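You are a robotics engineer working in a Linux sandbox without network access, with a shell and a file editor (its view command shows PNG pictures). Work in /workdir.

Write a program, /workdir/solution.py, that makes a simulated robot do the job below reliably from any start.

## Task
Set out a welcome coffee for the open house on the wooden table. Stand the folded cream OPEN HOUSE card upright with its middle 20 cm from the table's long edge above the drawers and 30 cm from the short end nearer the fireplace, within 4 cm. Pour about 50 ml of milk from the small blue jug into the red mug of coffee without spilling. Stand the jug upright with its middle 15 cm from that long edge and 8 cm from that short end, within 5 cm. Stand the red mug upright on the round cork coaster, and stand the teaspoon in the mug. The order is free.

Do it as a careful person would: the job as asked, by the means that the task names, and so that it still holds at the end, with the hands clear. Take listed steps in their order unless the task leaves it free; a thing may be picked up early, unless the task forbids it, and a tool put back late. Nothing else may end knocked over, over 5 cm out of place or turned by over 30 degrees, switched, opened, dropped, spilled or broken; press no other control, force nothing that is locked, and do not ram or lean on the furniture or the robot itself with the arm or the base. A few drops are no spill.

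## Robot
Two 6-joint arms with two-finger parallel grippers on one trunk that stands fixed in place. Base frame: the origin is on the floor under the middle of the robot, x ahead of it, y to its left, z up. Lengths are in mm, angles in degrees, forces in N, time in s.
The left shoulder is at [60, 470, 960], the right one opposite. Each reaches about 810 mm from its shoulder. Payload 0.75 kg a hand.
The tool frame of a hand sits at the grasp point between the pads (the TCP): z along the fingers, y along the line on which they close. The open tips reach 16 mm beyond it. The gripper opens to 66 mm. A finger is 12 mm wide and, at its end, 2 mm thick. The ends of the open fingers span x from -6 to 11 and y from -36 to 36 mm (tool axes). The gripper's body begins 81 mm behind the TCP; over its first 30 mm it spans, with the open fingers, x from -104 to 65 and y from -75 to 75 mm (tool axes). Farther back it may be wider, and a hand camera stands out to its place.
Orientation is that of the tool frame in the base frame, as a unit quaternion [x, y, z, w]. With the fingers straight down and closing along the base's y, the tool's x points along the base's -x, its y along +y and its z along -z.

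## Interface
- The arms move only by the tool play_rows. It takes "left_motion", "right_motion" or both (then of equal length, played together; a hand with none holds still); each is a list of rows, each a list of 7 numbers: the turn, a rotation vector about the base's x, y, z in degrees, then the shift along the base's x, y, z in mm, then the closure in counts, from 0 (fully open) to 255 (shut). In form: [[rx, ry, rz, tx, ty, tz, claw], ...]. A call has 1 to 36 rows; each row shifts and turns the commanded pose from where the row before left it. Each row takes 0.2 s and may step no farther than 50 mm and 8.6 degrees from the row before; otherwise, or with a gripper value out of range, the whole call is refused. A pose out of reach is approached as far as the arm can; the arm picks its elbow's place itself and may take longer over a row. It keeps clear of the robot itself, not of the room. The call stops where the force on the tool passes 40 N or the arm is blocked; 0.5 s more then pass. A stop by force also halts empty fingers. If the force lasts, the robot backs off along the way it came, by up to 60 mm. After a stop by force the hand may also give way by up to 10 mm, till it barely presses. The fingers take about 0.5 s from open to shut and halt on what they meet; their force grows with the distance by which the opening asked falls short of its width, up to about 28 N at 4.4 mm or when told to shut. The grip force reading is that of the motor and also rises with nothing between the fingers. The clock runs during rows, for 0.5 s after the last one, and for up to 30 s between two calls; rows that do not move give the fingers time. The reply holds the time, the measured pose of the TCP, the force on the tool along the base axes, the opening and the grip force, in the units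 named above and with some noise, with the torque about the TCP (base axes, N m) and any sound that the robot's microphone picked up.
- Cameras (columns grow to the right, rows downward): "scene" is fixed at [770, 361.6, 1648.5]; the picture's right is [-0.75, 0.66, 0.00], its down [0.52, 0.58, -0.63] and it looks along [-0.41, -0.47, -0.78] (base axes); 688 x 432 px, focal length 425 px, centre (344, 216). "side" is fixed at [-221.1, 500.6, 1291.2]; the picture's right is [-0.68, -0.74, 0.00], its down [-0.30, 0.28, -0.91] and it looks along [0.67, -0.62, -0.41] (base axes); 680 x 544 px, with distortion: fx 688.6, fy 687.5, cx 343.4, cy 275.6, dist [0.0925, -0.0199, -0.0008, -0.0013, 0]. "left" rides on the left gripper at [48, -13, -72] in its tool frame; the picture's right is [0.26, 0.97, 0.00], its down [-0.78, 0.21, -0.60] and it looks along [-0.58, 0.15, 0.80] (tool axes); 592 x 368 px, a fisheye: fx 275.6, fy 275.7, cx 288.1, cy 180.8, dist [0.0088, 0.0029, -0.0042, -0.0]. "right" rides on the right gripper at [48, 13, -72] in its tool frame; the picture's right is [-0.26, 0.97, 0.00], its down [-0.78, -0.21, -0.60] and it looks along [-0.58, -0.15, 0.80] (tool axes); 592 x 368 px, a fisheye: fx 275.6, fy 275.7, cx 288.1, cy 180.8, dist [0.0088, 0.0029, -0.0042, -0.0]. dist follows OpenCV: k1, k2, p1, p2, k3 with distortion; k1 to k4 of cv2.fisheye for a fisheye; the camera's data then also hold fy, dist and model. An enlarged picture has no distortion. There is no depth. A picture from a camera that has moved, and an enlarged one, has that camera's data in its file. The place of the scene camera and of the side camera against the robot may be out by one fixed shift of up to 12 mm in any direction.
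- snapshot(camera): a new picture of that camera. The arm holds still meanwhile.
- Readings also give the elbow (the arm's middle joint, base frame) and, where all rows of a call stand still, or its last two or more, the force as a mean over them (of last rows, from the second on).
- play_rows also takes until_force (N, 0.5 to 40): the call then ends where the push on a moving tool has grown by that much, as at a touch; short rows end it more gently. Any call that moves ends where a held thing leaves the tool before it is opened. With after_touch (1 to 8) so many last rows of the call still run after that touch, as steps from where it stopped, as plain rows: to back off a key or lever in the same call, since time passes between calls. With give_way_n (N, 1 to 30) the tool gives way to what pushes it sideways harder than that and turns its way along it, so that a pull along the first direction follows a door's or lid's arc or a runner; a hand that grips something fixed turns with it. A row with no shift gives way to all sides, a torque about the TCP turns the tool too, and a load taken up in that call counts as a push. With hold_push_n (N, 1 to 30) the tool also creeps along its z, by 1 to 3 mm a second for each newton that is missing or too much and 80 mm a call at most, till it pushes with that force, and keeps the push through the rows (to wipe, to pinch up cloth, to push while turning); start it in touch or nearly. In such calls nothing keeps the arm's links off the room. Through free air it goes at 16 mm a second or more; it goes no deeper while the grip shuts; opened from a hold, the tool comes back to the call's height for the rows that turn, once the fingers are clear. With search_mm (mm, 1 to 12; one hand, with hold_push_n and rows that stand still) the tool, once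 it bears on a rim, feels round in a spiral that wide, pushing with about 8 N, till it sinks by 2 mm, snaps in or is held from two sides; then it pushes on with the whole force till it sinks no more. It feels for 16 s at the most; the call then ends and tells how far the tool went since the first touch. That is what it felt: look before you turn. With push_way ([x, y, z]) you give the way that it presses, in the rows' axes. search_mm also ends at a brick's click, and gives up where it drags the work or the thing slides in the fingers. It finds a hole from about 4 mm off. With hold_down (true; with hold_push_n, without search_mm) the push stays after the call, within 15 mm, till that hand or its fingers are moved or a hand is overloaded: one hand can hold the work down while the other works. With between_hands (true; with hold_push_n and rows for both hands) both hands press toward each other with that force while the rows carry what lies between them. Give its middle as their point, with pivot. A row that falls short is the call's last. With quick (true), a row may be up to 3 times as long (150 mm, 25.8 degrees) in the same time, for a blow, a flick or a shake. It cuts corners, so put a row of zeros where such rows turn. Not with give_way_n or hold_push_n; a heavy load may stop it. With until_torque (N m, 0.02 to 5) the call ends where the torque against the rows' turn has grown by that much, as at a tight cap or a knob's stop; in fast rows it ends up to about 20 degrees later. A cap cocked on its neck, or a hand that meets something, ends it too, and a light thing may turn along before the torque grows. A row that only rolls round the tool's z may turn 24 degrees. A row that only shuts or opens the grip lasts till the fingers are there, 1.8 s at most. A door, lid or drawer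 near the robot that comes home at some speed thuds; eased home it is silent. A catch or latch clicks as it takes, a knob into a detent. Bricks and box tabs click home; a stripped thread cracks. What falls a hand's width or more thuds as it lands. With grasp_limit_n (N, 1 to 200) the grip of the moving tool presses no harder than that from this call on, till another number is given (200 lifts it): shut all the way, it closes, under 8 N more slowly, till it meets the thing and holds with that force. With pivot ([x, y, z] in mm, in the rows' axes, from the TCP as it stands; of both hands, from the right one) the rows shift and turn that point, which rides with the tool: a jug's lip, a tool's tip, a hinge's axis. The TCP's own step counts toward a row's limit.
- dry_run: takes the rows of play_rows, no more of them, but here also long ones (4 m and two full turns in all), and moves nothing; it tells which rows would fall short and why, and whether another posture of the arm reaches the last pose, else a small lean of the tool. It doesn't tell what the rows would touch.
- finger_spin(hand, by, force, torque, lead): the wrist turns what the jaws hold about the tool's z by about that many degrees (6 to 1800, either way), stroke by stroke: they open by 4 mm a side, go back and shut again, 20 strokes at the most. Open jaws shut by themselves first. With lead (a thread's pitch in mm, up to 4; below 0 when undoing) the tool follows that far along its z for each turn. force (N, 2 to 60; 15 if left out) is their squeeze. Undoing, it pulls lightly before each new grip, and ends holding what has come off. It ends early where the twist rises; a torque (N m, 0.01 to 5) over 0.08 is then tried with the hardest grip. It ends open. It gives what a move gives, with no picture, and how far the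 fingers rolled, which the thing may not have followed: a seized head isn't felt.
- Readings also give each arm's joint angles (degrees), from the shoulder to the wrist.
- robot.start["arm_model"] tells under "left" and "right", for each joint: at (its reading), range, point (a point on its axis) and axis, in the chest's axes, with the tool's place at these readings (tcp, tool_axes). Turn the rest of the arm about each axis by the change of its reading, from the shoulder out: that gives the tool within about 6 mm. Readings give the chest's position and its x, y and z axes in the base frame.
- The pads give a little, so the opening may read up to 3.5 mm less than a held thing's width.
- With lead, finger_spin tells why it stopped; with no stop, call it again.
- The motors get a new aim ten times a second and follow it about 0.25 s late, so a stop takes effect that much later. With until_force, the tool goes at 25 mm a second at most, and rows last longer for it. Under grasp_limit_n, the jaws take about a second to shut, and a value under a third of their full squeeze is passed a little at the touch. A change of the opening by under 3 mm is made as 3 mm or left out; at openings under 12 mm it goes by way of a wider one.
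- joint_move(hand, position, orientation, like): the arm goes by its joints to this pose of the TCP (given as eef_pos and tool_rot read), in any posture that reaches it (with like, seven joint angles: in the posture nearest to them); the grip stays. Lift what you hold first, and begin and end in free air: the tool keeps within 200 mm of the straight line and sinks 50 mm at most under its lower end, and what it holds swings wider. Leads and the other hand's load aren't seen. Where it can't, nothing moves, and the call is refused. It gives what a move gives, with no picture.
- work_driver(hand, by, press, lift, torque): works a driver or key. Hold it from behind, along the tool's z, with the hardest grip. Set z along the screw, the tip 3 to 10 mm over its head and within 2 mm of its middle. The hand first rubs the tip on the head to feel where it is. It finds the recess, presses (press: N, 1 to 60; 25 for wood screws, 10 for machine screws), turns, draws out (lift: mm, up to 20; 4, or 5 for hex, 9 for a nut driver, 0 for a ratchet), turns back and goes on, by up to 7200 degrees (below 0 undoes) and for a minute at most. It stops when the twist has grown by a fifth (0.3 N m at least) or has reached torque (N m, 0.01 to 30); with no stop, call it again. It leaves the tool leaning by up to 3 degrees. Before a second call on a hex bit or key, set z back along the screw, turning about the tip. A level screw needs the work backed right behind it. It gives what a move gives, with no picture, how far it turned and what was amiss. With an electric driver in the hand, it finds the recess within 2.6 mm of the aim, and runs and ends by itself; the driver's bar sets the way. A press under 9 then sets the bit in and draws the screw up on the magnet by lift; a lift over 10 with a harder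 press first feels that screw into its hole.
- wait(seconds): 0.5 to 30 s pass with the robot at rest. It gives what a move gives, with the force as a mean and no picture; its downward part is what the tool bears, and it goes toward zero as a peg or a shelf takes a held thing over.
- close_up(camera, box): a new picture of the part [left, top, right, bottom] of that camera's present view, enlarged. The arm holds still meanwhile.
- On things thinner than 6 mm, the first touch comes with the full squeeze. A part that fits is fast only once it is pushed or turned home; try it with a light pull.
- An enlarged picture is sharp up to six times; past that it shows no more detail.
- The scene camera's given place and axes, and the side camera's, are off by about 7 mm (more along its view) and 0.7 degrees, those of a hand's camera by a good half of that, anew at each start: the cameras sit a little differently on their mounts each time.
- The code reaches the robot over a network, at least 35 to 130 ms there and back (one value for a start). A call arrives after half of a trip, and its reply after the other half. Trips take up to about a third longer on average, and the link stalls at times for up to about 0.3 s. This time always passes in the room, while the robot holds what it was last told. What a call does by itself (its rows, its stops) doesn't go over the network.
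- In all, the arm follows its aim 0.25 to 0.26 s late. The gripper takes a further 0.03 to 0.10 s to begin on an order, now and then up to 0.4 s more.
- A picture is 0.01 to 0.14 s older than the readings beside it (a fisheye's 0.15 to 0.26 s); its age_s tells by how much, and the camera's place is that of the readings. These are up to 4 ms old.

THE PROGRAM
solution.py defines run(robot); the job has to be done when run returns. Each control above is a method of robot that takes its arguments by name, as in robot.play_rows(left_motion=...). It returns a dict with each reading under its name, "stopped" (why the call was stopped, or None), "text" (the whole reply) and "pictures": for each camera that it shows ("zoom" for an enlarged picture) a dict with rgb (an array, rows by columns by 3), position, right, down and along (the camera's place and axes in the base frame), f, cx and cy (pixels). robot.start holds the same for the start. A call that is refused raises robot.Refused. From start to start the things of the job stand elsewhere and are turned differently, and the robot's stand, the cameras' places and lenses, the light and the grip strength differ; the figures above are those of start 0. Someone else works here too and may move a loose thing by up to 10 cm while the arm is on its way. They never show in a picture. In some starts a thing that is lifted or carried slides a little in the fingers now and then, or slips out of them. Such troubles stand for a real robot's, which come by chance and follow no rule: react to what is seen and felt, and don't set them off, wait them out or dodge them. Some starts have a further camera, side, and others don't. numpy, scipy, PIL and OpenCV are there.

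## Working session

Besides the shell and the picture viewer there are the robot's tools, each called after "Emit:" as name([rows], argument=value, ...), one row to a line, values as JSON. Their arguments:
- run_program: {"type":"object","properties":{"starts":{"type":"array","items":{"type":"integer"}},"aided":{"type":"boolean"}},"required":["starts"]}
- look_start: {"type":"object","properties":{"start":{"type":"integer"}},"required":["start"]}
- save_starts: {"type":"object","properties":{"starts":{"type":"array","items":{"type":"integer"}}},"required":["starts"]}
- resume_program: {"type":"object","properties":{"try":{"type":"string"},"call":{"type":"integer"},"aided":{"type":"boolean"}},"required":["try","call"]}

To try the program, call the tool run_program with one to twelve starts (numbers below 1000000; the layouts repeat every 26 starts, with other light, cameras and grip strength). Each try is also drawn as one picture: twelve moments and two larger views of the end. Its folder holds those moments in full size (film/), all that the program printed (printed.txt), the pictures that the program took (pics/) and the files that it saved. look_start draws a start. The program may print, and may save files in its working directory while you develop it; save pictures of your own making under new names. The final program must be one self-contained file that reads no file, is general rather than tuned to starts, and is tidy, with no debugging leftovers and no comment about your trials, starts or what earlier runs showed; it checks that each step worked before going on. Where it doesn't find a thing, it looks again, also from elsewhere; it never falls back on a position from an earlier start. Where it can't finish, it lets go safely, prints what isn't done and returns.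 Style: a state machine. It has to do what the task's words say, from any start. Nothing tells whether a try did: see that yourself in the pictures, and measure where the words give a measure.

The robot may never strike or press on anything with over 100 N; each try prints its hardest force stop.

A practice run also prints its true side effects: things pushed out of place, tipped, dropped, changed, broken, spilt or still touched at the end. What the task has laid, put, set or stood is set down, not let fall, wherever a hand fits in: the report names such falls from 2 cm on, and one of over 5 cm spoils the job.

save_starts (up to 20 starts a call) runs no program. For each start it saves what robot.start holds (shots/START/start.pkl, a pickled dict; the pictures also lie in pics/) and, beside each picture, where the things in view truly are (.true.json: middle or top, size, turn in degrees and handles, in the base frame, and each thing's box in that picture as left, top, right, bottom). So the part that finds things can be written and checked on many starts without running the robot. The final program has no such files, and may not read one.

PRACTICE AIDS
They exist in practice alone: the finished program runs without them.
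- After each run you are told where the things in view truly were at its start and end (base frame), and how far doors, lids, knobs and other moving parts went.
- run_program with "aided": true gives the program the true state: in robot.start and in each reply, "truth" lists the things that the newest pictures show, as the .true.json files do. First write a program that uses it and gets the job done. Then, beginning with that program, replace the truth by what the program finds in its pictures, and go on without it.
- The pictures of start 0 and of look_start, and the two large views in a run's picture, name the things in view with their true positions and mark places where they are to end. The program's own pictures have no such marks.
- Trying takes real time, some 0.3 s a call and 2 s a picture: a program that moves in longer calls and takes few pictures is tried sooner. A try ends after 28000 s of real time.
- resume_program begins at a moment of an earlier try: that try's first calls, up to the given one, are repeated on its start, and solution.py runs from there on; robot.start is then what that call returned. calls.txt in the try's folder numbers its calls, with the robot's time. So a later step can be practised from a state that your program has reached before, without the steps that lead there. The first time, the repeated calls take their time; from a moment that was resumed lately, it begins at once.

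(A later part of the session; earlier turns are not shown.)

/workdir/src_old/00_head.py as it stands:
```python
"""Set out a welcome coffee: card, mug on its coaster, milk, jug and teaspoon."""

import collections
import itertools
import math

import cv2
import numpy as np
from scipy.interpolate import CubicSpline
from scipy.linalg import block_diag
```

```bash
cd /workdir && ls && wc -l src/*.py && cat build.sh && ls dev runs | head -100
```

```text
__pycache__
build.sh
dev
m1.png
m2.png
pics
runs
shots
solution.py
src
src_old
start0
    15 src/00_head.py
   126 src/10_geometry.py
   236 src/20_shapes.py
    85 src/25_belief.py
   337 src/30_vision.py
   139 src/40_arm.py
   161 src/45_motion.py
   256 src/50_room.py
   283 src/60_plan.py
    95 src/65_grips.py
   509 src/90_job.py
  2242 total
#!/bin/bash
# build.sh : solution.py = parts.  build.sh dev/hooks.py : with the logging hooks appended
cd /workdir
cat src/*.py $@ > solution.py
python -m py_compile solution.py && wc -l solution.py
dev:
_cat.py
base.py
common.py
data.py
dbg.py
e1.py
e10.py
e2.py
e3.py
e4.py
e5.py
e6.py
e7.py
e8.py
e9.py
ed.py
exp_common.py
fing.py
fit0.py
herr.pkl
herr.py
herr2.py
hooks.py
lay.py
lev.py
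lev2.py
lib.py
m1.png
m2.png
m_jug.png
m_mug.png
mont.py
o0.txt
o1.txt
o2.txt
p1.py
p2.py
p3.py
p4.py
p5.py
p6.py
plot.py
q1.py
q2.py
q3.py
q4.py
q5.py
q6.py
replay.py
shape.py
shape2.py
show.sh
summ.py
t1.py
t2.py
t3.py
t4.py
z1.py

runs:
003_start2
004_start15
004_start22
005_start11
005_start27
005_start3
005_start37
005_start4
005_start7
006_start13
006_start14
007_start3
007_start7
008_start5
009_start5
010_start5
011_start2
012_start5
013_start5
014_start12
014_start2
014_start5
015_start12
015_start2
015_start5
016_start5
017_start5
018_start1
019_start1
019_start2
020_start52
020_start54
020_start57
020_start59
020_start63
020_start68
```

```bash
cd /workdir && cat src/00_head.py src/10_geometry.py src/20_shapes.py src/25_belief.py
```

```text
"""Set out a welcome coffee: card, mug on its coaster, milk, jug and teaspoon."""

import collections
import contextlib
import functools
import itertools
import math

import cv2
import numpy as np
from scipy.interpolate import CubicSpline
from scipy.linalg import block_diag
from scipy.spatial.distance import cdist
from scipy.spatial.transform import Rotation

# ----------------------------------------------------------------------------
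# Geometry. Millimetres and degrees; a pose is a 4 x 4 matrix.
# ----------------------------------------------------------------------------

UP = np.array([0.0, 0.0, 1.0])


def first(pair):
    return pair[0]


def unit(v):
    v = np.asarray(v, float)
    return v / np.maximum(np.linalg.norm(v, axis=-1, keepdims=True), 1e-9)


def length(v):
    return float(np.linalg.norm(v))


def rot(vector):
    return cv2.Rodrigues(np.radians(np.asarray(vector, float)))[0]


def rot_x(angle):
    c, s = math.cos(math.radians(angle)), math.sin(math.radians(angle))
    return np.array([[1, 0, 0], [0, c, -s], [0, s, c]])


def rot_y(angle):
    c, s = math.cos(math.radians(angle)), math.sin(math.radians(angle))
    return np.array([[c, 0, s], [0, 1, 0], [-s, 0, c]])


def rot_z(angle):
    c, s = math.cos(math.radians(angle)), math.sin(math.radians(angle))
    return np.array([[c, -s, 0], [s, c, 0], [0, 0, 1]])


def rotvec(R):
    return np.degrees(cv2.Rodrigues(np.ascontiguousarray(R, dtype=float))[0].ravel())


def pose(R=None, p=(0, 0, 0)):
    T = np.eye(4)
    if R is not None:
        T[:3, :3] = R
    T[:3, 3] = p
    return T


def inv(T):
    return pose(T[:3, :3].T, -T[:3, :3].T @ T[:3, 3])


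def apply(T, points):
    return np.asarray(points, float) @ T[:3, :3].T + T[:3, 3]


def shifted(T, by):
    return pose(None, by) @ T


def backed(T, distance):
    return T @ pose(None, [0, 0, -distance])


def twisted(T, twist):
    """The pose turned about its own origin by twist[:3], then shifted by twist[3:]."""
    return pose(rot(twist[:3]) @ T[:3, :3], T[:3, 3] + twist[3:])


def twist_between(A, B):
    return np.r_[rotvec(B[:3, :3] @ A[:3, :3].T), B[:3, 3] - A[:3, 3]]


def blend(A, B, share):
    return twisted(A, share * twist_between(A, B))


def heading(angle):
    return rot_z(angle)[:, 0]


def bearing(v):
    return math.degrees(math.atan2(v[1], v[0]))


def wrap(angle):
    return (angle + 180) % 360 - 180


def lean(T):
    """How far the z axis of a pose is from upright."""
    return math.degrees(math.acos(np.clip(T[2, 2], -1, 1)))


def yaw_of(T):
    return np.degrees(np.arctan2(T[..., 1, 0], T[..., 0, 0]))


def standing(xy, yaw, z):
    return pose(rot_z(yaw), [xy[0], xy[1], z])


def tool_axes(z, x_hint):
    z = unit(z)
    x = unit(x_hint - z * (z @ x_hint))
    return np.column_stack([x, np.cross(z, x), z])


def polyline(points, spacing):
    """Evenly spread points along a polyline."""
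    points = np.asarray(points, float)
    run = np.r_[0, np.cumsum(np.linalg.norm(np.diff(points, axis=0), axis=1))]
    at = np.linspace(0, run[-1], max(2, int(run[-1] / spacing) + 1))
    return np.stack([np.interp(at, run, c) for c in points.T], -1)


def square_grid(radius, step):
    """Level offsets that fill a square."""
    ticks = np.arange(-round(radius / step), round(radius / step) + 1) * step
    x, y = np.meshgrid(ticks, ticks)
    return np.stack([x.ravel(), y.ravel(), 0.0 * x.ravel()], -1)


# ----------------------------------------------------------------------------
# Colours and shapes of the things. A shape has its origin on the table.
# ----------------------------------------------------------------------------

TABLE_Z = 760.0


def tint(rgb, kind):
    """How much colours look like a material, from 0 to 1."""
    r, g, b = rgb[..., 0] + 10, rgb[..., 1] + 10, rgb[..., 2] + 10
    if kind == "blue":
        like = ((b - r) / (b + r) + 0.12) / 0.55
    elif kind == "red":
        like = ((r - g - np.abs(g - b)) / (r + g) - 0.07) / 0.3
    elif kind == "white":
        like = np.log(np.minimum(np.minimum(r, g), b) / 65) / 1.2
    elif kind == "dark":
        like = np.log(135 / np.maximum(np.maximum(r, g), b)) / 0.8
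    else:
        warm, yellow = np.log(r / g), np.log(g / b)
        lit = np.clip((g - 35) / 45, 0, 1)
        if kind == "cork":
            like = np.clip((yellow - warm + 0.04) / 0.17, 0, 1) * np.clip((yellow - 0.1) / 0.15, 0, 1) * lit
        elif kind == "cream":
            off = 1.5 * np.maximum(warm - 0.09, 0) + 2 * np.maximum(-warm - 0.04, 0)
            like = (np.minimum(yellow - warm, 0.12) - off + 0.2) / 0.3 * lit
        else:
            like = (0.5 - warm - yellow) / 0.4
    return np.clip(like, 0, 1)


def contrast(inside, outside, kind):
    """How much two colours look like the inner and the outer side of a material's outline, up to 1."""
    if kind == "shiny":
        return np.minimum(np.abs(np.log((inside + 20) / (outside + 20))).max(-1) / 0.7, 1)
    return tint(inside, kind) - tint(outside, kind)


class Skin:
    """A smooth surface, given as a grid of points that closes round its second axis."""

    def __init__(self, grid, kind):
        self.kind = kind
        self.points = grid
        self.normals = unit(np.cross(np.roll(grid, -1, 1) - np.roll(grid, 1, 1), np.gradient(grid, axis=0)))

    def outline(self, eye):
        p, n = self.points, self.normals
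        facing = (n * (p - eye)).sum(-1)
        found = []
        for a, b in (((p, n, facing), [np.roll(x, -1, 1) for x in (p, n, facing)]),
                     ([x[:-1] for x in (p, n, facing)], [x[1:] for x in (p, n, facing)])):
            at = a[2] * b[2] < 0
            w = (a[2][at] / (a[2][at] - b[2][at]))[:, None]
            found.append([a[k][at] * (1 - w) + b[k][at] * w for k in (0, 1)])
        return np.vstack([f[0] for f in found]), unit(np.vstack([f[1] for f in found]))


class Edge:
    """The border of a flat patch of colour that is seen from the side `face`, or from both."""

    def __init__(self, corners, kind, face=None, spacing=4.0):
        self.kind, self.face = kind, face
        loop = np.vstack([corners, corners[:1]]).astype(float)
        line = polyline(loop, spacing)
        self.points = (line[1:] + line[:-1]) / 2
        self.along = unit(np.diff(line, axis=0))
        self.normal = unit(np.cross(loop[:-1], loop[1:]).sum(0))

    def outline(self, eye):
        view = eye - self.points
        side = np.sign(view @ self.normal)
        keep = np.ones(len(view), bool) if self.face is None else view @ self.face > 0
        return self.points[keep], unit(np.cross(self.along, view) * side[:, None])[keep]


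def circle(radius, z, count=72):
    a = np.linspace(0, 2 * np.pi, count, endpoint=False)
    return np.stack([radius * np.cos(a), radius * np.sin(a), z + 0 * a], -1)


def lathe(profile, bulge=None):
    profile = np.asarray(profile, float)
    rings = np.vstack([polyline(profile[k:k + 2], 3.0)[:-1] for k in range(len(profile) - 1)] + [profile[-1:]])
    a = np.linspace(-np.pi, np.pi, 72, endpoint=False)[None]
    z = rings[:, :1] + 0 * a
    r = rings[:, 1:] + (bulge(z, a) if bulge else 0)
    return np.stack([r * np.cos(a), r * np.sin(a), z], -1)


def level_gap(across, up):
    """Signed distance from a body, given how far outside it a point is sideways and in height."""
    return np.hypot(np.maximum(across, 0), np.maximum(up, 0)) + np.minimum(np.maximum(across, up), 0)


class Vessel:
    """A round body with a ring handle toward its x axis."""

    turns, turn_step, blob_error, extent = 360, 8, 44, 56.0

    def __init__(self, kind, profile, handle, thick, wide, bulge=None, rim=None):
        self.kind, self.profile = kind, np.array(profile, float)
        self.height, self.radius = self.profile.max(0)
        self.middle = np.array([0, 0, self.height / 2])
        curve = CubicSpline(np.linspace(0, 1, len(handle)), handle)
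        t, a = np.linspace(0, 1, 27), np.linspace(0, 2 * np.pi, 16, endpoint=False)[None]
        x, z = curve(t).T[:, :, None]
        dx, dz = unit(curve(t, 1)).T[:, :, None]
        tube = np.stack([x + thick * dz * np.cos(a), wide * np.sin(a) + 0 * x, z - thick * dx * np.cos(a)], -1)
        self.handle, self.tube = np.hstack([x, 0 * x, z])[::2], (thick + wide) / 2
        self.body = [Skin(lathe(profile, bulge), kind)]
        if rim:
            self.body.append(Edge(circle(rim, self.height), "white", UP, 3.0))
        self.parts = self.body + [Skin(tube, kind)]
        self.cloud = np.vstack([self.body[0].points[1::4, ::6].reshape(-1, 3), self.body[0].points[-2, ::6],
                                tube[::3, ::4].reshape(-1, 3)])

    def bulk(self, p):
        across = np.hypot(p[..., 0], p[..., 1]) - np.interp(p[..., 2], *self.profile[1:-1].T)
        return level_gap(across, np.maximum(-p[..., 2], p[..., 2] - self.height))

    def gap(self, p):
        to_handle = np.sqrt(((p[..., None, :] - self.handle) ** 2).sum(-1).min(-1))
        return np.minimum(self.bulk(p), to_handle - self.tube)


class Disc:
    """The coaster."""

    kind, radius, height = "cork", 50.0, 6.0
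    turns, turn_step, blob_error, extent = 0, 1, 20, 50.0
    middle = np.array([0, 0, 6.0])

    def __init__(self):
        self.parts = self.body = [Skin(lathe([(0, 48), (0.5, 50), (5.3, 50), (6, 49)]), "cork")]
        self.cloud = circle(self.radius, self.height, 24)

    def gap(self, p):
        return level_gap(np.hypot(p[..., 0], p[..., 1]) - self.radius, p[..., 2] - self.height)

    bulk = gap


class Tent:
    """The folded card, with its ridge along x."""

    kind, radius, height = "cream", 35.0, 55.0
    turns, turn_step, blob_error, extent = 180, 6, 20, 50.0
    middle = np.array([0, 0, 28.0])
    half_length, half_base = 45.0, 23.0

    def __init__(self):
        x, h = self.half_length, self.height
        sides = [np.array([[-x, y, 0], [x, y, 0], [x, 0, h], [-x, 0, h]]) for y in (self.half_base, -self.half_base)]
        self.parts = self.body = [Edge(s, "cream", np.array([0, h * np.sign(s[0, 1]), self.half_base])) for s in sides]
        self.cloud = np.vstack([part.points[::3] for part in self.parts] + sides)

    def gap(self, p):
        slope = math.atan2(self.half_base, self.height)
        across = np.abs(p[..., 1]) * math.cos(slope) + (p[..., 2] - self.height) * math.sin(slope)
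        up = np.maximum(p[..., 2] - self.height, -p[..., 2])
        return level_gap(np.maximum(across, up), np.abs(p[..., 0]) - self.half_length)

    bulk = gap


class Spoon:
    """The teaspoon, with its origin under the bowl and its handle toward x."""

    radius, height = 14.0, 14.0
    turns, turn_step, blob_error, extent = 360, 3, 8, 120.0
    middle, tip = np.array([0, 0, 10.0]), np.array([-22, 0, 11.0])
    # Along the spoon: x, half width, height of the edge.
    stations = np.array([(-22.0, 1.3, 11.1), (-19.0, 7.2, 11.2), (-11.7, 11.4, 11.1), (-1.6, 14.2, 10.7),
                         (8.5, 14.0, 10.7), (16.7, 10.2, 11.7), (22.6, 2.9, 13.0), (35.3, 1.8, 13.6), (60.1, 2.9, 9.2),
                         (84.8, 4.0, 4.2), (109.7, 4.6, 1.9), (115.7, 4.1, 2.7), (117.6, 1.6, 3.1)])

    def __init__(self, kind, shown_from=-22):
        self.kind = kind
        shown = self.stations[self.stations[:, 0] >= shown_from]
        self.parts = self.body = [Edge(np.vstack([shown * [1, -1, 1], shown[::-1]]), kind)]
        self.cloud = np.vstack([self.parts[0].points[::2], shown[:1] * [1, 0, 0]])

    def gap(self, p):
        x, half, top = self.stations.T
        across = np.abs(p[..., 1]) - np.interp(p[..., 0], x, half)
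        along = np.maximum(x[0] - p[..., 0], p[..., 0] - x[-1])
        return level_gap(np.maximum(across, along), np.abs(p[..., 2] - np.interp(p[..., 0], x, top) + 3) - 3)

    def bulk(self, p):
        return np.full(p.shape[:-1], 99.0)


class Slab:
    """The plate of the robot's trunk."""

    middle, half, extent = np.array([-14.0, 0, 800]), np.array([188.0, 604, 37]), 640.0
    cloud = middle + half * np.array(list(itertools.product((1, -1), repeat=3)))

    def gap(self, p):
        beyond = np.abs(p - self.middle) - self.half
        return level_gap(beyond[..., :2].max(-1), beyond[..., 2])

    bulk = gap


def spout(z, angle):
    return 8.5 * np.clip((z - 81.8) / 18.2, 0, 1) * np.exp(-((np.pi - np.abs(angle)) / 0.34) ** 2)


# Profiles are pairs of height and radius; handles are pairs of distance from the axis and height.
JUG = Vessel("blue",
             profile=[(0, 23.0), (0.3, 26.1), (1.5, 27.5), (10, 30.5), (20, 33.9), (30, 36.7), (38, 37.5), (46, 36.4),
                      (56, 34.2), (66, 31.9), (76, 30.0), (84, 29.7), (92, 30.2), (98.5, 31.1), (99.7, 30.9), (100, 29.0)],
             handle=[(33.0, 29.8), (50.4, 33.0), (60.5, 42.9), (69.3, 56.6), (68.9, 74.4), (53.3, 87.0), (30.0, 83.0)],
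             thick=4.3, wide=6.6, bulge=spout)
MUG = Vessel("red",
             profile=[(0, 32.0), (0.5, 34.8), (2, 37.0), (5, 38.0), (20, 38.3), (50, 38.9), (93, 39.6), (94.6, 39.5),
                      (95, 37.0)],
             handle=[(37.3, 21.4), (54.6, 24.4), (65.4, 39.0), (70.8, 52.0), (69.0, 67.2), (57.1, 79.9), (38.0, 76.2)],
             thick=4.6, wide=7.3, rim=38.5)
JUG_LIP, MUG_BORE, MUG_FLOOR = np.array([-39.0, 0, 100]), 35.5, 7.0
SHAPES = {"jug": JUG, "mug": MUG, "coaster": Disc(), "card": Tent(), "spoon": Spoon("steel")}
# Off the table the spoon mirrors whatever is round it, and in the mug only its handle shows.
HELD_SPOON, DIPPED_SPOON = Spoon("shiny"), Spoon("shiny", shown_from=60)


def spoon_in_mug(turn, slope, foot=None):
    """The spoon's pose in the mug, leaning toward `turn` with its tip `foot` behind the middle of the floor.
    Without `foot` it rests on the rim."""
    if foot is None:
        foot = (MUG.height - MUG_FLOOR) * math.tan(math.radians(slope)) - MUG_BORE + 8
    R = rot_y(slope - 90)
    return pose(rot_z(turn)) @ pose(R, [-foot, 0, MUG_FLOOR + 1] - R @ Spoon.tip)


# ----------------------------------------------------------------------------
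# Estimation. Cameras, joints and things each have six numbers that are fitted together.
# ----------------------------------------------------------------------------

class Placed:
    """A pose under estimation: a guess, relative to a parent if there is one, and its correction."""

    def __init__(self, guess, parent=None):
        self.put(guess, parent)

    def put(self, guess, parent=None):
        self.guess, self.parent, self.value = guess, parent, np.zeros(6)

    @property
    def local(self):
        return self.guess @ pose(rot(self.value[:3]), self.value[3:])

    @property
    def T(self):
        return self.local if self.parent is None else self.parent.T @ self.local

    @property
    def at(self):
        return self.T[:3, 3]

    def rides_on(self, other):
        return self is other or isinstance(self.parent, Placed) and self.parent.rides_on(other)

    def lever(self):
        """The twist about the base's origin for one unit of each number of the correction."""
        T = self.T
        R = T[:3, :3]
        return np.block([[R, 0 * R], [np.radians(np.cross(T[:3, 3], R.T).T), R]])


class Joints:
    """An arm's joint readings, with the offsets between them and the true angles as the correction."""

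    parent = None

    def __init__(self, kinematics):
        self.kinematics, self.read, self.value = kinematics, np.zeros(6), np.zeros(6)

    @property
    def T(self):
        return self.kinematics.tool(self.read + self.value)

    def lever(self):
        return self.kinematics.jacobian(self.read + self.value, np.zeros(3))


class Belief:
    """The joint Gaussian distribution of the corrections."""

    def __init__(self):
        self.blocks, self.mean, self.cov = [], np.zeros(0), np.zeros((0, 0))

    def dismiss(self, block):
        keep = np.repeat([b is not block for b in self.blocks], 6).astype(bool)
        self.blocks = [b for b in self.blocks if b is not block]
        self.mean, self.cov = self.mean[keep], self.cov[keep][:, keep]

    def admit(self, block, spread):
        """Estimate a block afresh, with these standard deviations about its present value."""
        self.dismiss(block)
        self.blocks.append(block)
        self.mean, self.cov = np.r_[self.mean, block.value], block_diag(self.cov, np.diag(np.square(spread)))

    @property
    def values(self):
        return np.concatenate([b.value for b in self.blocks])

    def assume(self, values):
        for block, value in zip(self.blocks, values.reshape(-1, 6)):
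            block.value = value.copy()

    def lever(self, placed):
        L = np.zeros((6, len(self.blocks), 6))
        while placed is not None:
            if placed in self.blocks:
                L[:, self.blocks.index(placed)] = placed.lever()
            placed = placed.parent
        return L.reshape(6, -1)
```

```bash
cd /workdir && cat src/30_vision.py src/40_arm.py
```

```text
# ----------------------------------------------------------------------------
# Vision: outlines of the shapes are laid over the pictures and fitted to edges.
# ----------------------------------------------------------------------------

class Thing(Placed):
    def __init__(self, shape, guess, parent=None):
        super().__init__(guess, parent)
        self.shape = shape

    def place(self, T, parent):
        self.put(inv(parent.T) @ T, parent)

    @property
    def yaw(self):
        return yaw_of(self.T)

    @property
    def cloud(self):
        return apply(self.T, self.shape.cloud)

    def gap(self, points):
        return self.shape.gap(apply(inv(self.T), points))

    def hides(self, points, eye):
        """Which of the points lie behind this thing."""
        back = inv(self.T)
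        p, eye = apply(back, points), apply(back, eye)
        way = unit(eye - p)
        nearest = ((self.shape.middle - p) * way).sum(-1, keepdims=True)
        depth = np.clip(nearest + np.linspace(-1, 1, 15) * self.shape.extent, 4, np.linalg.norm(eye - p, axis=-1)[:, None])
        return self.shape.bulk(p[:, None] + way[:, None] * depth[..., None]).min(1, initial=99) < 0.5

    def outline(self, eye, parts=None):
        """Each part with the points and outward normals of its visible outline."""
        T = self.T
        local = apply(inv(T), eye)
        for part in parts or self.shape.parts:
            p, n = part.outline(local)
            depth = np.arange(-90, 91, 6.0) if isinstance(part, Skin) else np.arange(6, 91, 6.0)
            ray = (p + 1.5 * n)[:, None] + unit(local - p)[:, None] * depth[:, None]
            keep = self.shape.bulk(ray).min(1) > (0 if isinstance(part, Skin) else -2)
            if keep.any():
                yield part, apply(T, p[keep]), n[keep] @ T[:3, :3].T


def camera_pose(data):
    u, _, v = np.linalg.svd(np.column_stack([data["right"], data["down"], data["along"]]))
    return pose(u @ v, data["position"])


class Picture:
    """A picture, its lens and the estimated place of its camera."""

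    def __init__(self, data, camera):
        self.camera = camera
        self.rgb = cv2.GaussianBlur(np.asarray(data["rgb"], np.float32), (0, 0), 0.6)
        self.focal = np.array([data["f"], data.get("fy", data["f"])], float)
        self.centre = np.array([data["cx"], data["cy"]], float)
        self.model, self.dist = data.get("model"), data.get("dist")
        self.free = np.zeros(self.rgb.shape[:2], np.float32)
        self.free[3:-3, 3:-3] = 1
        if self.model == "fisheye":
            v, u = np.indices(self.free.shape)
            self.free[np.hypot(u - self.centre[0], v - self.centre[1]) > 1.08 * self.focal[0]] = 0
        self.tints = {}
        self.refresh()

    def refresh(self):
        self.T = self.camera.T
        self.eye = self.T[:3, 3]

    def project(self, points):
        q = (np.asarray(points, float) - self.eye) @ self.T[:3, :3]
        if self.model == "fisheye":
            r = np.maximum(np.hypot(q[..., 0], q[..., 1]), 1e-9)
            angle = np.arctan2(r, q[..., 2])
            bent = angle * np.polyval([*self.dist[::-1], 1], np.minimum(angle, 1.3) ** 2)
            xy = q[..., :2] * (bent / r)[..., None]
        else:
            xy = np.clip(q[..., :2] / np.maximum(q[..., 2:], 1e-3), -20, 20)
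            if self.model:
                k1, k2, p1, p2, k3 = self.dist
                x, y = xy[..., 0], xy[..., 1]
                r2 = np.minimum(x * x + y * y, 1.0)
                gain = np.polyval([k3, k2, k1, 1], r2)
                xy = np.stack([x * gain + 2 * p1 * x * y + p2 * (r2 + 2 * x * x),
                               y * gain + 2 * p2 * x * y + p1 * (r2 + 2 * y * y)], -1)
        return xy * self.focal + self.centre

    def pixel_size(self, points):
        return np.linalg.norm(np.asarray(points) - self.eye, axis=-1) / self.focal[0]

    def hide(self, clouds):
        """Leave out what lies behind these convex bodies."""
        for cloud in clouds:
            ahead = cloud[(cloud - self.eye) @ self.T[:3, 2] > 10]
            if len(ahead) > 2:
                hull = cv2.convexHull(np.round(self.project(ahead)).astype(np.int32))
                cv2.fillConvexPoly(self.free, hull, 0)
                cv2.polylines(self.free, [hull], True, 0, 5)

    def read(self, layer, pixels):
        """Values of a layer of the picture at an array of pixels."""
        flat = pixels.reshape(-1, 2).astype(np.float32)
        padded = np.zeros((len(flat) // 1024 + 1, 1024, 2), np.float32)
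        padded.reshape(-1, 2)[:len(flat)] = flat
        values = cv2.remap(layer, padded, None, cv2.INTER_LINEAR)
        return values.reshape(-1, *layer.shape[2:])[:len(flat)].reshape(pixels.shape[:-1] + layer.shape[2:])

    def likeness(self, kind, points):
        """The tint at points of the room, and whether they are in view."""
        if kind not in self.tints:
            self.tints[kind] = cv2.GaussianBlur(tint(self.rgb, kind), (0, 0), 0.7)
        pixels = self.project(points)
        return self.read(self.tints[kind], pixels), self.read(self.free, pixels) > 0.99

    def parted(self, kind, inside, outside):
        """The contrast between pairs of points on the two sides of an outline; zero where they are out of view."""
        if kind == "shiny":
            pixels = self.project(np.stack([inside, outside]))
            return contrast(*self.read(self.rgb, pixels), kind) * (self.read(self.free, pixels) > 0.99).all(0)
        like, seen = self.likeness(kind, np.stack([inside, outside]))
        return (like[0] - like[1]) * seen.all(0)

    def edges(self, kind, points, normals, reach):
        """How far along its normal, within reach (mm), each outline point meets the edge of its colour."""
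        size = self.pixel_size(points)
        step = np.maximum(size / 2, reach / 24)[:, None]
        ticks = np.arange(-32, 33)
        pixels = self.project(points[:, None] + normals[:, None] * (step * ticks)[..., None])
        rgb, free = self.read(self.rgb, pixels), self.read(self.free, pixels) > 0.99
        offsets = step * ticks[4:-4]
        limit = np.maximum(reach, 2 * size)[:, None]
        drop = contrast(rgb[:, :-8], rgb[:, 8:], kind) * (free[:, :-8] & free[:, 8:] & (np.abs(offsets) <= limit))
        rows = np.arange(len(points))
        best = np.argmax(drop * (1 - 0.4 * (offsets / limit) ** 2), axis=1)
        slope = np.linalg.norm(rgb[:, 2:-6] - rgb[:, 6:-2], axis=-1) * (np.abs(np.arange(57) - best[:, None]) <= 4)
        peak = np.maximum(slope - 0.65 * slope.max(1, keepdims=True), 0) + 1e-9
        return (peak * offsets).sum(1) / peak.sum(1), drop[rows, best] > 0.22, free[:, 28] & free[:, 36]


def agreement(picture, thing, twists, parts=None, slack=2.2):
    """How well the outline parts the thing's colour from the ground, with the thing moved by each of
    many twists about the base's origin."""
    total, count = np.zeros(len(twists)), 0
    for part, p, n in thing.outline(picture.eye, parts):
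        share = len(p)
        keep = np.linspace(0, share - 1, min(50, share)).astype(int)
        p, n = p[keep], n[keep] * np.maximum(slack, 1.3 * picture.pixel_size(p[keep]))[:, None]
        moved = p + twists[:, None, 3:]
        if twists[:, :3].any():
            moved = moved + np.cross(np.radians(twists[:, None, :3]), p)
        total += share * picture.parted(part.kind, moved - n, moved + n).mean(1)
        count += share
    return total / max(count, 1)


def slides(radius, step):
    grid = square_grid(radius, step)
    return np.hstack([0 * grid, grid])


def sweep(pictures, shape, start, radius, step=4.0):
    """Slide and turn a shape to where its outline agrees best with the pictures: (score, pose)."""
    tried = slides(radius, step)
    if isinstance(shape, (Vessel, Disc)):
        scores = sum(agreement(p, Thing(shape, start), tried, shape.body, 0.7 * step) for p in pictures)
        start = twisted(start, tried[scores.argmax()])
        tried = slides(2, 2)
    best = -np.inf, None
    for angle in np.arange(0, shape.turns or 1, shape.turn_step):
        trial = Thing(shape, start @ pose(rot_z(angle)))
        scores = sum(agreement(p, trial, tried) for p in pictures)
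        if scores.max() > best[0]:
            best = scores.max(), twisted(trial.T, tried[scores.argmax()])
    return best


def search(pictures, shape, around, radius, tries=4):
    """The likeliest place of a shape on the level through `around`: (score, pose)."""
    step = 4.0
    spots = square_grid(radius, step) + around
    side = math.isqrt(len(spots))
    blobs = np.zeros((side, side), np.float32)
    for picture in pictures:
        like, seen = picture.likeness(shape.kind, spots + shape.middle)
        like = (like * seen).reshape(side, side)
        sigma = 0.55 * shape.radius / step
        blobs += cv2.GaussianBlur(like, (0, 0), sigma) - cv2.GaussianBlur(like, (0, 0), 2.2 * sigma)
    peaks = np.flatnonzero((blobs == cv2.dilate(blobs, np.ones((9, 9)))) & (blobs > 0.03))
    found = [sweep(pictures, shape, pose(None, spots[k]), shape.blob_error)
             for k in peaks[np.argsort(-blobs.ravel()[peaks])][:tries]]
    return max(found, key=first, default=(0.0, None))


def swing(pictures, thing):
    """Turn and slide a held thing between the fingers to where it agrees best with the pictures: (score, pose)."""
    hand = thing.parent.T
    across = square_grid(8, 2.0)[:, [0, 2, 1]] @ hand[:3, :3].T
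    tried, best = np.hstack([0 * across, across]), (-np.inf, None)
    for angle in range(-36, 37, 2):
        trial = Thing(thing.shape, hand @ pose(rot_y(angle)) @ thing.local)
        scores = sum(agreement(p, trial, tried) for p in pictures) - 0.006 * np.linalg.norm(across, axis=1) - 0.002 * abs(angle)
        if scores.max() > best[0]:
            best = scores.max(), twisted(trial.T, tried[scores.argmax()])
    return best


def align(belief, picture, things, cov):
    """Try places for a camera that is known only roughly (cov: of its twist), and take the one that agrees best."""
    cov = cov + 1e-6 * np.eye(6)
    random = np.random.default_rng(0)
    best, root = np.zeros(6), np.linalg.cholesky(cov)
    picture.refresh()
    for scale, count in ((1.3, 1200), (0.6, 400), (0.3, 300), (0.15, 200)):
        twists = np.vstack([best, best + scale * random.standard_normal((count, 6)) @ root.T])
        scores = sum(agreement(picture, t, -twists, slack=1.5 + 2.5 * scale) for t in things)
        scores -= 0.008 * (np.linalg.solve(root, twists.T) ** 2).sum(0)
        best = twists[scores.argmax()]
    own = picture.camera
    while own not in belief.blocks:
        own = own.parent
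    own.value = own.value + np.linalg.solve(own.lever(), best)
    picture.refresh()


def adjust(belief, pictures, things, reaches=(7, 5, 3.5, 2.5, 1.8, 1.5), blockers=()):
    """Fit the belief's values to the edges in the pictures. Returns the covariance after the fit and,
    by thing, picture and part, the shares of the outline that met an edge and that were in view."""
    prior = np.linalg.inv(belief.cov)
    for reach in reaches:
        shares = [np.zeros((len(pictures), len(thing.shape.parts), 2)) for thing in things]
        found = [(np.zeros((0, len(prior))), *np.zeros((3, 0)))]
        levers = [belief.lever(thing) for thing in things]
        for i, picture in enumerate(pictures):
            picture.refresh()
            own = belief.lever(picture.camera)
            for j, thing in enumerate(things):
                outline = list(thing.outline(picture.eye))
                whole = sum(len(p) for _, p, _ in outline)
                for part, p, n in outline:
                    count = max(len(p), 15)
                    keep = picture.read(picture.free, picture.project(p)) > 0.99
                    for other in blockers:
                        if other is not thing and keep.any():
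                            keep[keep] = ~other.hides(p[keep], picture.eye)
                    if not keep.any():
                        continue
                    p, n = p[keep], n[keep]
                    offset, met, seen = picture.edges(part.kind, p, n, reach)
                    sigma = np.hypot(0.5 * picture.pixel_size(p), 0.35)
                    close = met & seen & (np.abs(offset) < 2.5 * sigma)
                    shares[j][i, thing.shape.parts.index(part)] = close.sum() / count, seen.sum() / count
                    rows = np.hstack([np.radians(np.cross(p, n)), n])[met] @ (levers[j] - own)
                    found.append((rows, offset[met], sigma[met], np.full(met.sum(), min(1.0, 50 / whole))))
        A, want, sigma, weight = map(np.concatenate, zip(*found))
        step = np.zeros(len(prior))
        for scale in (0.8 * reach, 0.5 * reach, 0.3 * reach, 0.25 * reach):
            w = weight / sigma ** 2 / (1 + ((A @ step - want) / np.maximum(scale, 1.3 * sigma)) ** 2) ** 2
            cov = np.linalg.inv(prior + A.T @ (A * w[:, None]))
            step = cov @ (prior @ (belief.mean - belief.values) + A.T @ (w * want))
        belief.assume(belief.values + step)
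    for picture in pictures:
        picture.refresh()
    return (cov + cov.T) / 2, shares


def find_corner(pictures, inside, blockers):
    """The corner of the table on the robot's side of the points `inside`, from the edges that the pictures
    agree on at the table's height. Returns (score, pose): x runs from the long edge inward, y outward along
    the long edge."""
    step, centre = 3.0, np.r_[inside.mean(0)[:2], TABLE_Z]
    grid = square_grid(540, step) + centre
    side = math.isqrt(len(grid))
    maps = []
    for picture in pictures:
        pixels = picture.project(grid)
        seen = (picture.read(picture.free, pixels) > 0.99) & (picture.pixel_size(grid) < 3.5)
        for thing in blockers:
            shadow = thing.cloud
            share = (picture.eye[2] - TABLE_Z) / np.maximum(picture.eye[2] - shadow[:, 2:], 10)
            shadow = (picture.eye + (shadow - picture.eye) * share - grid[0])[:, :2] / step
            seen &= cv2.fillConvexPoly(np.ones((side, side), np.uint8), cv2.convexHull(shadow.astype(np.int32)), 0).ravel() > 0
        colour = np.log(picture.read(picture.rgb, pixels) + 15)
        maps.append(np.column_stack([colour, seen]).astype(np.float32).reshape(side, side, 4))
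    best, middle = (0.0, None), (side - 1) / 2
    outward = bearing(centre)
    for yaw in np.arange(outward - 70, outward + 70, 1.5):
        sums = np.zeros((2, 2, side, side), np.float32)
        for flat in maps:
            turned = cv2.warpAffine(flat, cv2.getRotationMatrix2D((middle, middle), yaw, 1), (side, side))
            for k, run in enumerate(((1, 13), (13, 1))):
                smooth = cv2.blur(turned, run)
                a, b = np.roll(smooth, 1, 1 - k), np.roll(smooth, -1, 1 - k)
                seen = np.minimum(a[..., 3], b[..., 3]) > 0.995
                sums[k] += np.minimum(np.abs(a - b)[..., :3].max(-1) / 0.3, 1) * seen, seen
        edge = sums[:, 0] / (sums[:, 1] + 0.7)
        long_edge = cv2.boxFilter(edge[0], -1, (1, 170), anchor=(0, 169), borderType=cv2.BORDER_CONSTANT)
        short_edge = cv2.boxFilter(edge[1], -1, (110, 1), anchor=(0, 0), borderType=cv2.BORDER_CONSTANT)
        frame = standing(centre, yaw, TABLE_Z)
        local = apply(inv(frame), inside)
        ticks = (np.arange(side) - middle) * step
        room_x, room_y = local[:, 0].min() - ticks[None], ticks[:, None] - local[:, 1].max()
        score = (long_edge + short_edge) * ((room_x > 8) & (room_x < 200) & (room_y > 8) & (room_y < 200))
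        row, column = np.unravel_index(score.argmax(), score.shape)
        if score.max() > best[0]:
            best = score.max(), frame @ pose(None, [ticks[column], ticks[row], 0])
    return best


LEVELS = np.arange(30, 88, 0.25)


def waterline(picture, mug, blockers):
    """For each of the levels, how clearly the mug's far wall changes there from the drink to bare china."""
    picture.camera, mug, belief = Placed(picture.T), Thing(MUG, mug.T), Belief()
    belief.admit(mug, [0.3, 0.3, 1, 2, 2, 2])
    adjust(belief, [picture], [mug], (4, 2.5, 1.5, 1))
    eye = apply(inv(mug.T), picture.eye)
    ring = np.array([MUG_BORE * heading(bearing(eye) + a) for a in range(116, 245, 4)])
    wall = ring + np.arange(LEVELS[0] - 1, LEVELS[-1] + 1.1, 0.25)[:, None, None] * UP
    mouth = wall + (eye - wall) * (MUG.height - wall[..., 2:]) / (eye[2] - wall[..., 2:])
    points = apply(mug.T, wall)
    pixels = picture.project(points)
    seen = (np.hypot(mouth[..., 0], mouth[..., 1]) < MUG_BORE - 1.5) & (picture.read(picture.free, pixels) > 0.99)
    for thing in blockers:
        hidden = thing.hides(points[::8].reshape(-1, 3), picture.eye).reshape(-1, len(ring))
        seen &= ~np.repeat(hidden, 8, 0)[:len(wall)]
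    if not seen[-24:].any():
        return np.zeros(len(LEVELS))
    red, _, blue = np.moveaxis(np.log(picture.read(picture.rgb, pixels) + 20), -1, 0)
    warm = red - blue
    china = np.median(warm[-24:][seen[-24:]])
    step = np.clip(np.maximum((warm[:-8] - warm[8:]) / 0.25, (blue[8:] - blue[:-8]) / 0.8), 0, 1)
    return (step * np.clip(1.6 - np.abs(warm[8:] - china) / 0.2, 0, 1) * seen[8:] * seen[:-8]).mean(1)


# ----------------------------------------------------------------------------
# The arm: kinematics and body.
# ----------------------------------------------------------------------------

FULL_OPENING = 66.0
FLANGE = np.array([[0, 0, 1], [0, 1, 0], [-1, 0, 0.0]])


def box_points(x, y, z, spacing=16.0):
    ticks = [np.linspace(a, b, int((b - a) / spacing) + 2) for a, b in (x, y, z)]
    grid = np.stack(np.meshgrid(*ticks, indexing="ij"), -1)
    on_face = np.ones(grid.shape[:3], bool)
    on_face[1:-1, 1:-1, 1:-1] = False
    return grid[on_face]


# A finger, from its tip back: z, least and greatest x, least and greatest distance from its pad.
FINGER = np.array([(16, -1.7, 8.1, -0.3, 1.4), (-14, -11.9, 14.5, 2.4, 13), (-45, -22, 22, 3, 24), (-81, -16, 18, 3, 25)])
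PALM = [box_points((-28, 32), (-75, 75), (-111, -81)), box_points((36, 65), (-25, 25), (-92, -66)),
        box_points((-104, -30), (-25, 25), (-140, -85)), box_points((-35, 30), (-30, 30), (-235, -111), 25)]
PALM_POINTS = np.vstack(PALM)


def finger_corners(side, opening, sections=FINGER):
    return np.array([[[x0, y0, z], [x1, y0, z], [x1, y1, z], [x0, y1, z]]
                     for z, x0, x1, y0, y1 in sections]) * [1, side, 1] + [0, side * opening / 2, 0]


@functools.cache
def finger_points(opening):
    rails = [finger_corners(side, opening)[:, k] for side in (1, -1) for k in range(4)]
    return np.vstack([polyline(rail, 7.0) for rail in rails])


class FingerTips:
    """The ends of the two fingers, as the hand's own camera sees them."""

    def __init__(self, opening):
        self.parts = [Wedge(finger_corners(side, opening, FINGER[:2]).reshape(-1, 3)) for side in (1, -1)]

    def bulk(self, p):
        return np.full(p.shape[:-1], 99.0)


class Wedge:
    """A convex body between four front and four back corners; its back has no outline."""

    kind = "dark"

    def __init__(self, corners):
        self.corners = corners

    def outline(self, eye):
        view = self.corners - eye
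        flat = view @ tool_axes(view.mean(0), np.array([1.0, 0, 0]))
        hull = cv2.convexHull((flat[:, :2] / flat[:, 2:]).astype(np.float32), returnPoints=False).ravel()
        points, normals = [], []
        for a, b in zip(hull, np.roll(hull, -1)):
            if min(a, b) < 4:
                line = polyline(self.corners[[a, b]], 1.0)
                line = (line[1:] + line[:-1]) / 2
                n = unit(np.cross(view[a], view[b]))
                points.append(line)
                normals.append(np.tile(-np.sign(n @ view.mean(0)) * n, (len(line), 1)))
        return np.vstack(points), np.vstack(normals)


class Kinematics:
    """A six-joint arm with a spherical wrist, measured from the robot's own model of itself."""

    JOINTS = [0, 1, 3, 4, 5, 6]

    def __init__(self, model, chest):
        at, axis, point = (np.array(model[k])[self.JOINTS] for k in ("at", "axis", "point"))
        self.low, self.high = np.array(model["range"])[self.JOINTS].T
        self.shoulder = np.round(chest) + point[1]
        self.upper, self.fore = length(point[2] - point[1]), length(point[4] - point[2])
        self.hand = length(model["tcp"] - point[4])
        self.crook = math.degrees(math.acos((point[2] - point[1])[2] / self.upper)) - at[1]
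        if (point[2] - point[1])[:2] @ (point[4] - point[1])[:2] < 0:
            self.crook = -self.crook - 2 * at[1]
        mirror = np.sign(axis[0, 2])
        self.signs = np.array([mirror, 1, 1, mirror, 1, mirror])

    def chain(self, q):
        """The tool's pose, and a point on and the axis of each joint."""
        a = q * self.signs
        waist = rot_z(a[0])
        elbow = self.shoulder + waist @ rot_y(a[1] + self.crook)[:, 2] * self.upper
        fore = waist @ rot_y(a[1] + a[2] - 90)
        wrist = elbow + fore[:, 0] * self.fore
        bent = fore @ rot_x(a[3]) @ rot_y(a[4])
        tool = pose(bent @ rot_x(a[5]) @ FLANGE, wrist + bent[:, 0] * self.hand)
        points = np.array([self.shoulder, self.shoulder, elbow, wrist, wrist, wrist])
        axes = np.array([UP, waist[:, 1], waist[:, 1], fore[:, 0], bent[:, 1], bent[:, 0]]) * self.signs[:, None]
        return tool, points, axes

    def tool(self, q):
        return self.chain(q)[0]

    def jacobian(self, q, point):
        """The twist about a point of the hand for one degree of each joint."""
        _, points, axes = self.chain(q)
        return np.vstack([axes.T, np.radians(np.cross(axes, point - points)).T])

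    def solve(self, T):
        """The joint angles for tool poses, with the elbow up and the wrist bent down; NaN where there are none."""
        R = T[..., :3, :3] @ FLANGE.T
        x, y, z = np.moveaxis(T[..., :3, 3] - self.hand * R[..., 0] - self.shoulder, -1, 0)
        cosine = (x * x + y * y + z * z - self.upper ** 2 - self.fore ** 2) / (2 * self.upper * self.fore)
        bend = np.arccos(np.where(np.abs(cosine) < 0.999, cosine, np.nan))
        raised = np.arctan2(np.hypot(x, y), z) - np.arctan2(self.fore * np.sin(bend), self.upper + self.fore * cosine)
        waist = np.arctan2(y, x)
        cw, sw, cp, sp = (f(a)[..., None] for a in (waist, raised + bend - np.pi / 2) for f in (np.cos, np.sin))
        outward, across = cw * R[..., 0, :] + sw * R[..., 1, :], cw * R[..., 1, :] - sw * R[..., 0, :]
        along, above = cp * outward - sp * R[..., 2, :], sp * outward + cp * R[..., 2, :]
        wrist = [np.arctan2(across[..., 0], -above[..., 0]), np.arccos(np.clip(along[..., 0], -1, 1)),
                 np.arctan2(along[..., 1], along[..., 2])]
        return (np.degrees(np.stack([waist, raised, bend, *wrist], -1)) + [0, -self.crook, self.crook, 0, 0, 0]) * self.signs

    def leeway(self, q):
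        """How many degrees the joints are from their limits, a stretched elbow and a straight wrist."""
        low = np.maximum(self.low, [-np.inf, -np.inf, self.crook + 10, -np.inf, 8, -np.inf])
        return np.nan_to_num(np.minimum(q - low, self.high - q).min(-1), nan=-99)

    def skeleton(self, q):
        """Points spread over the hand and along the arm's links."""
        tool, points, _ = self.chain(q)
        return np.vstack([apply(tool, np.vstack([PALM_POINTS[::5], finger_points(40)[::8]])), polyline(points[1:4], 30)])

    def bodies(self, T, q, opening):
        """The arm as convex clouds of points: the fingers first."""
        points = self.chain(q)[1]
        parts = [finger_corners(side, opening).reshape(-1, 3) for side in (1, -1)] + PALM
        cube = box_points(*[(-30, 30)] * 3, 99)
        links = [np.vstack([points[a] + cube, points[b] + cube]) for a, b in ((2, 3), (1, 2))]
        return [apply(T, part) for part in parts] + links
```

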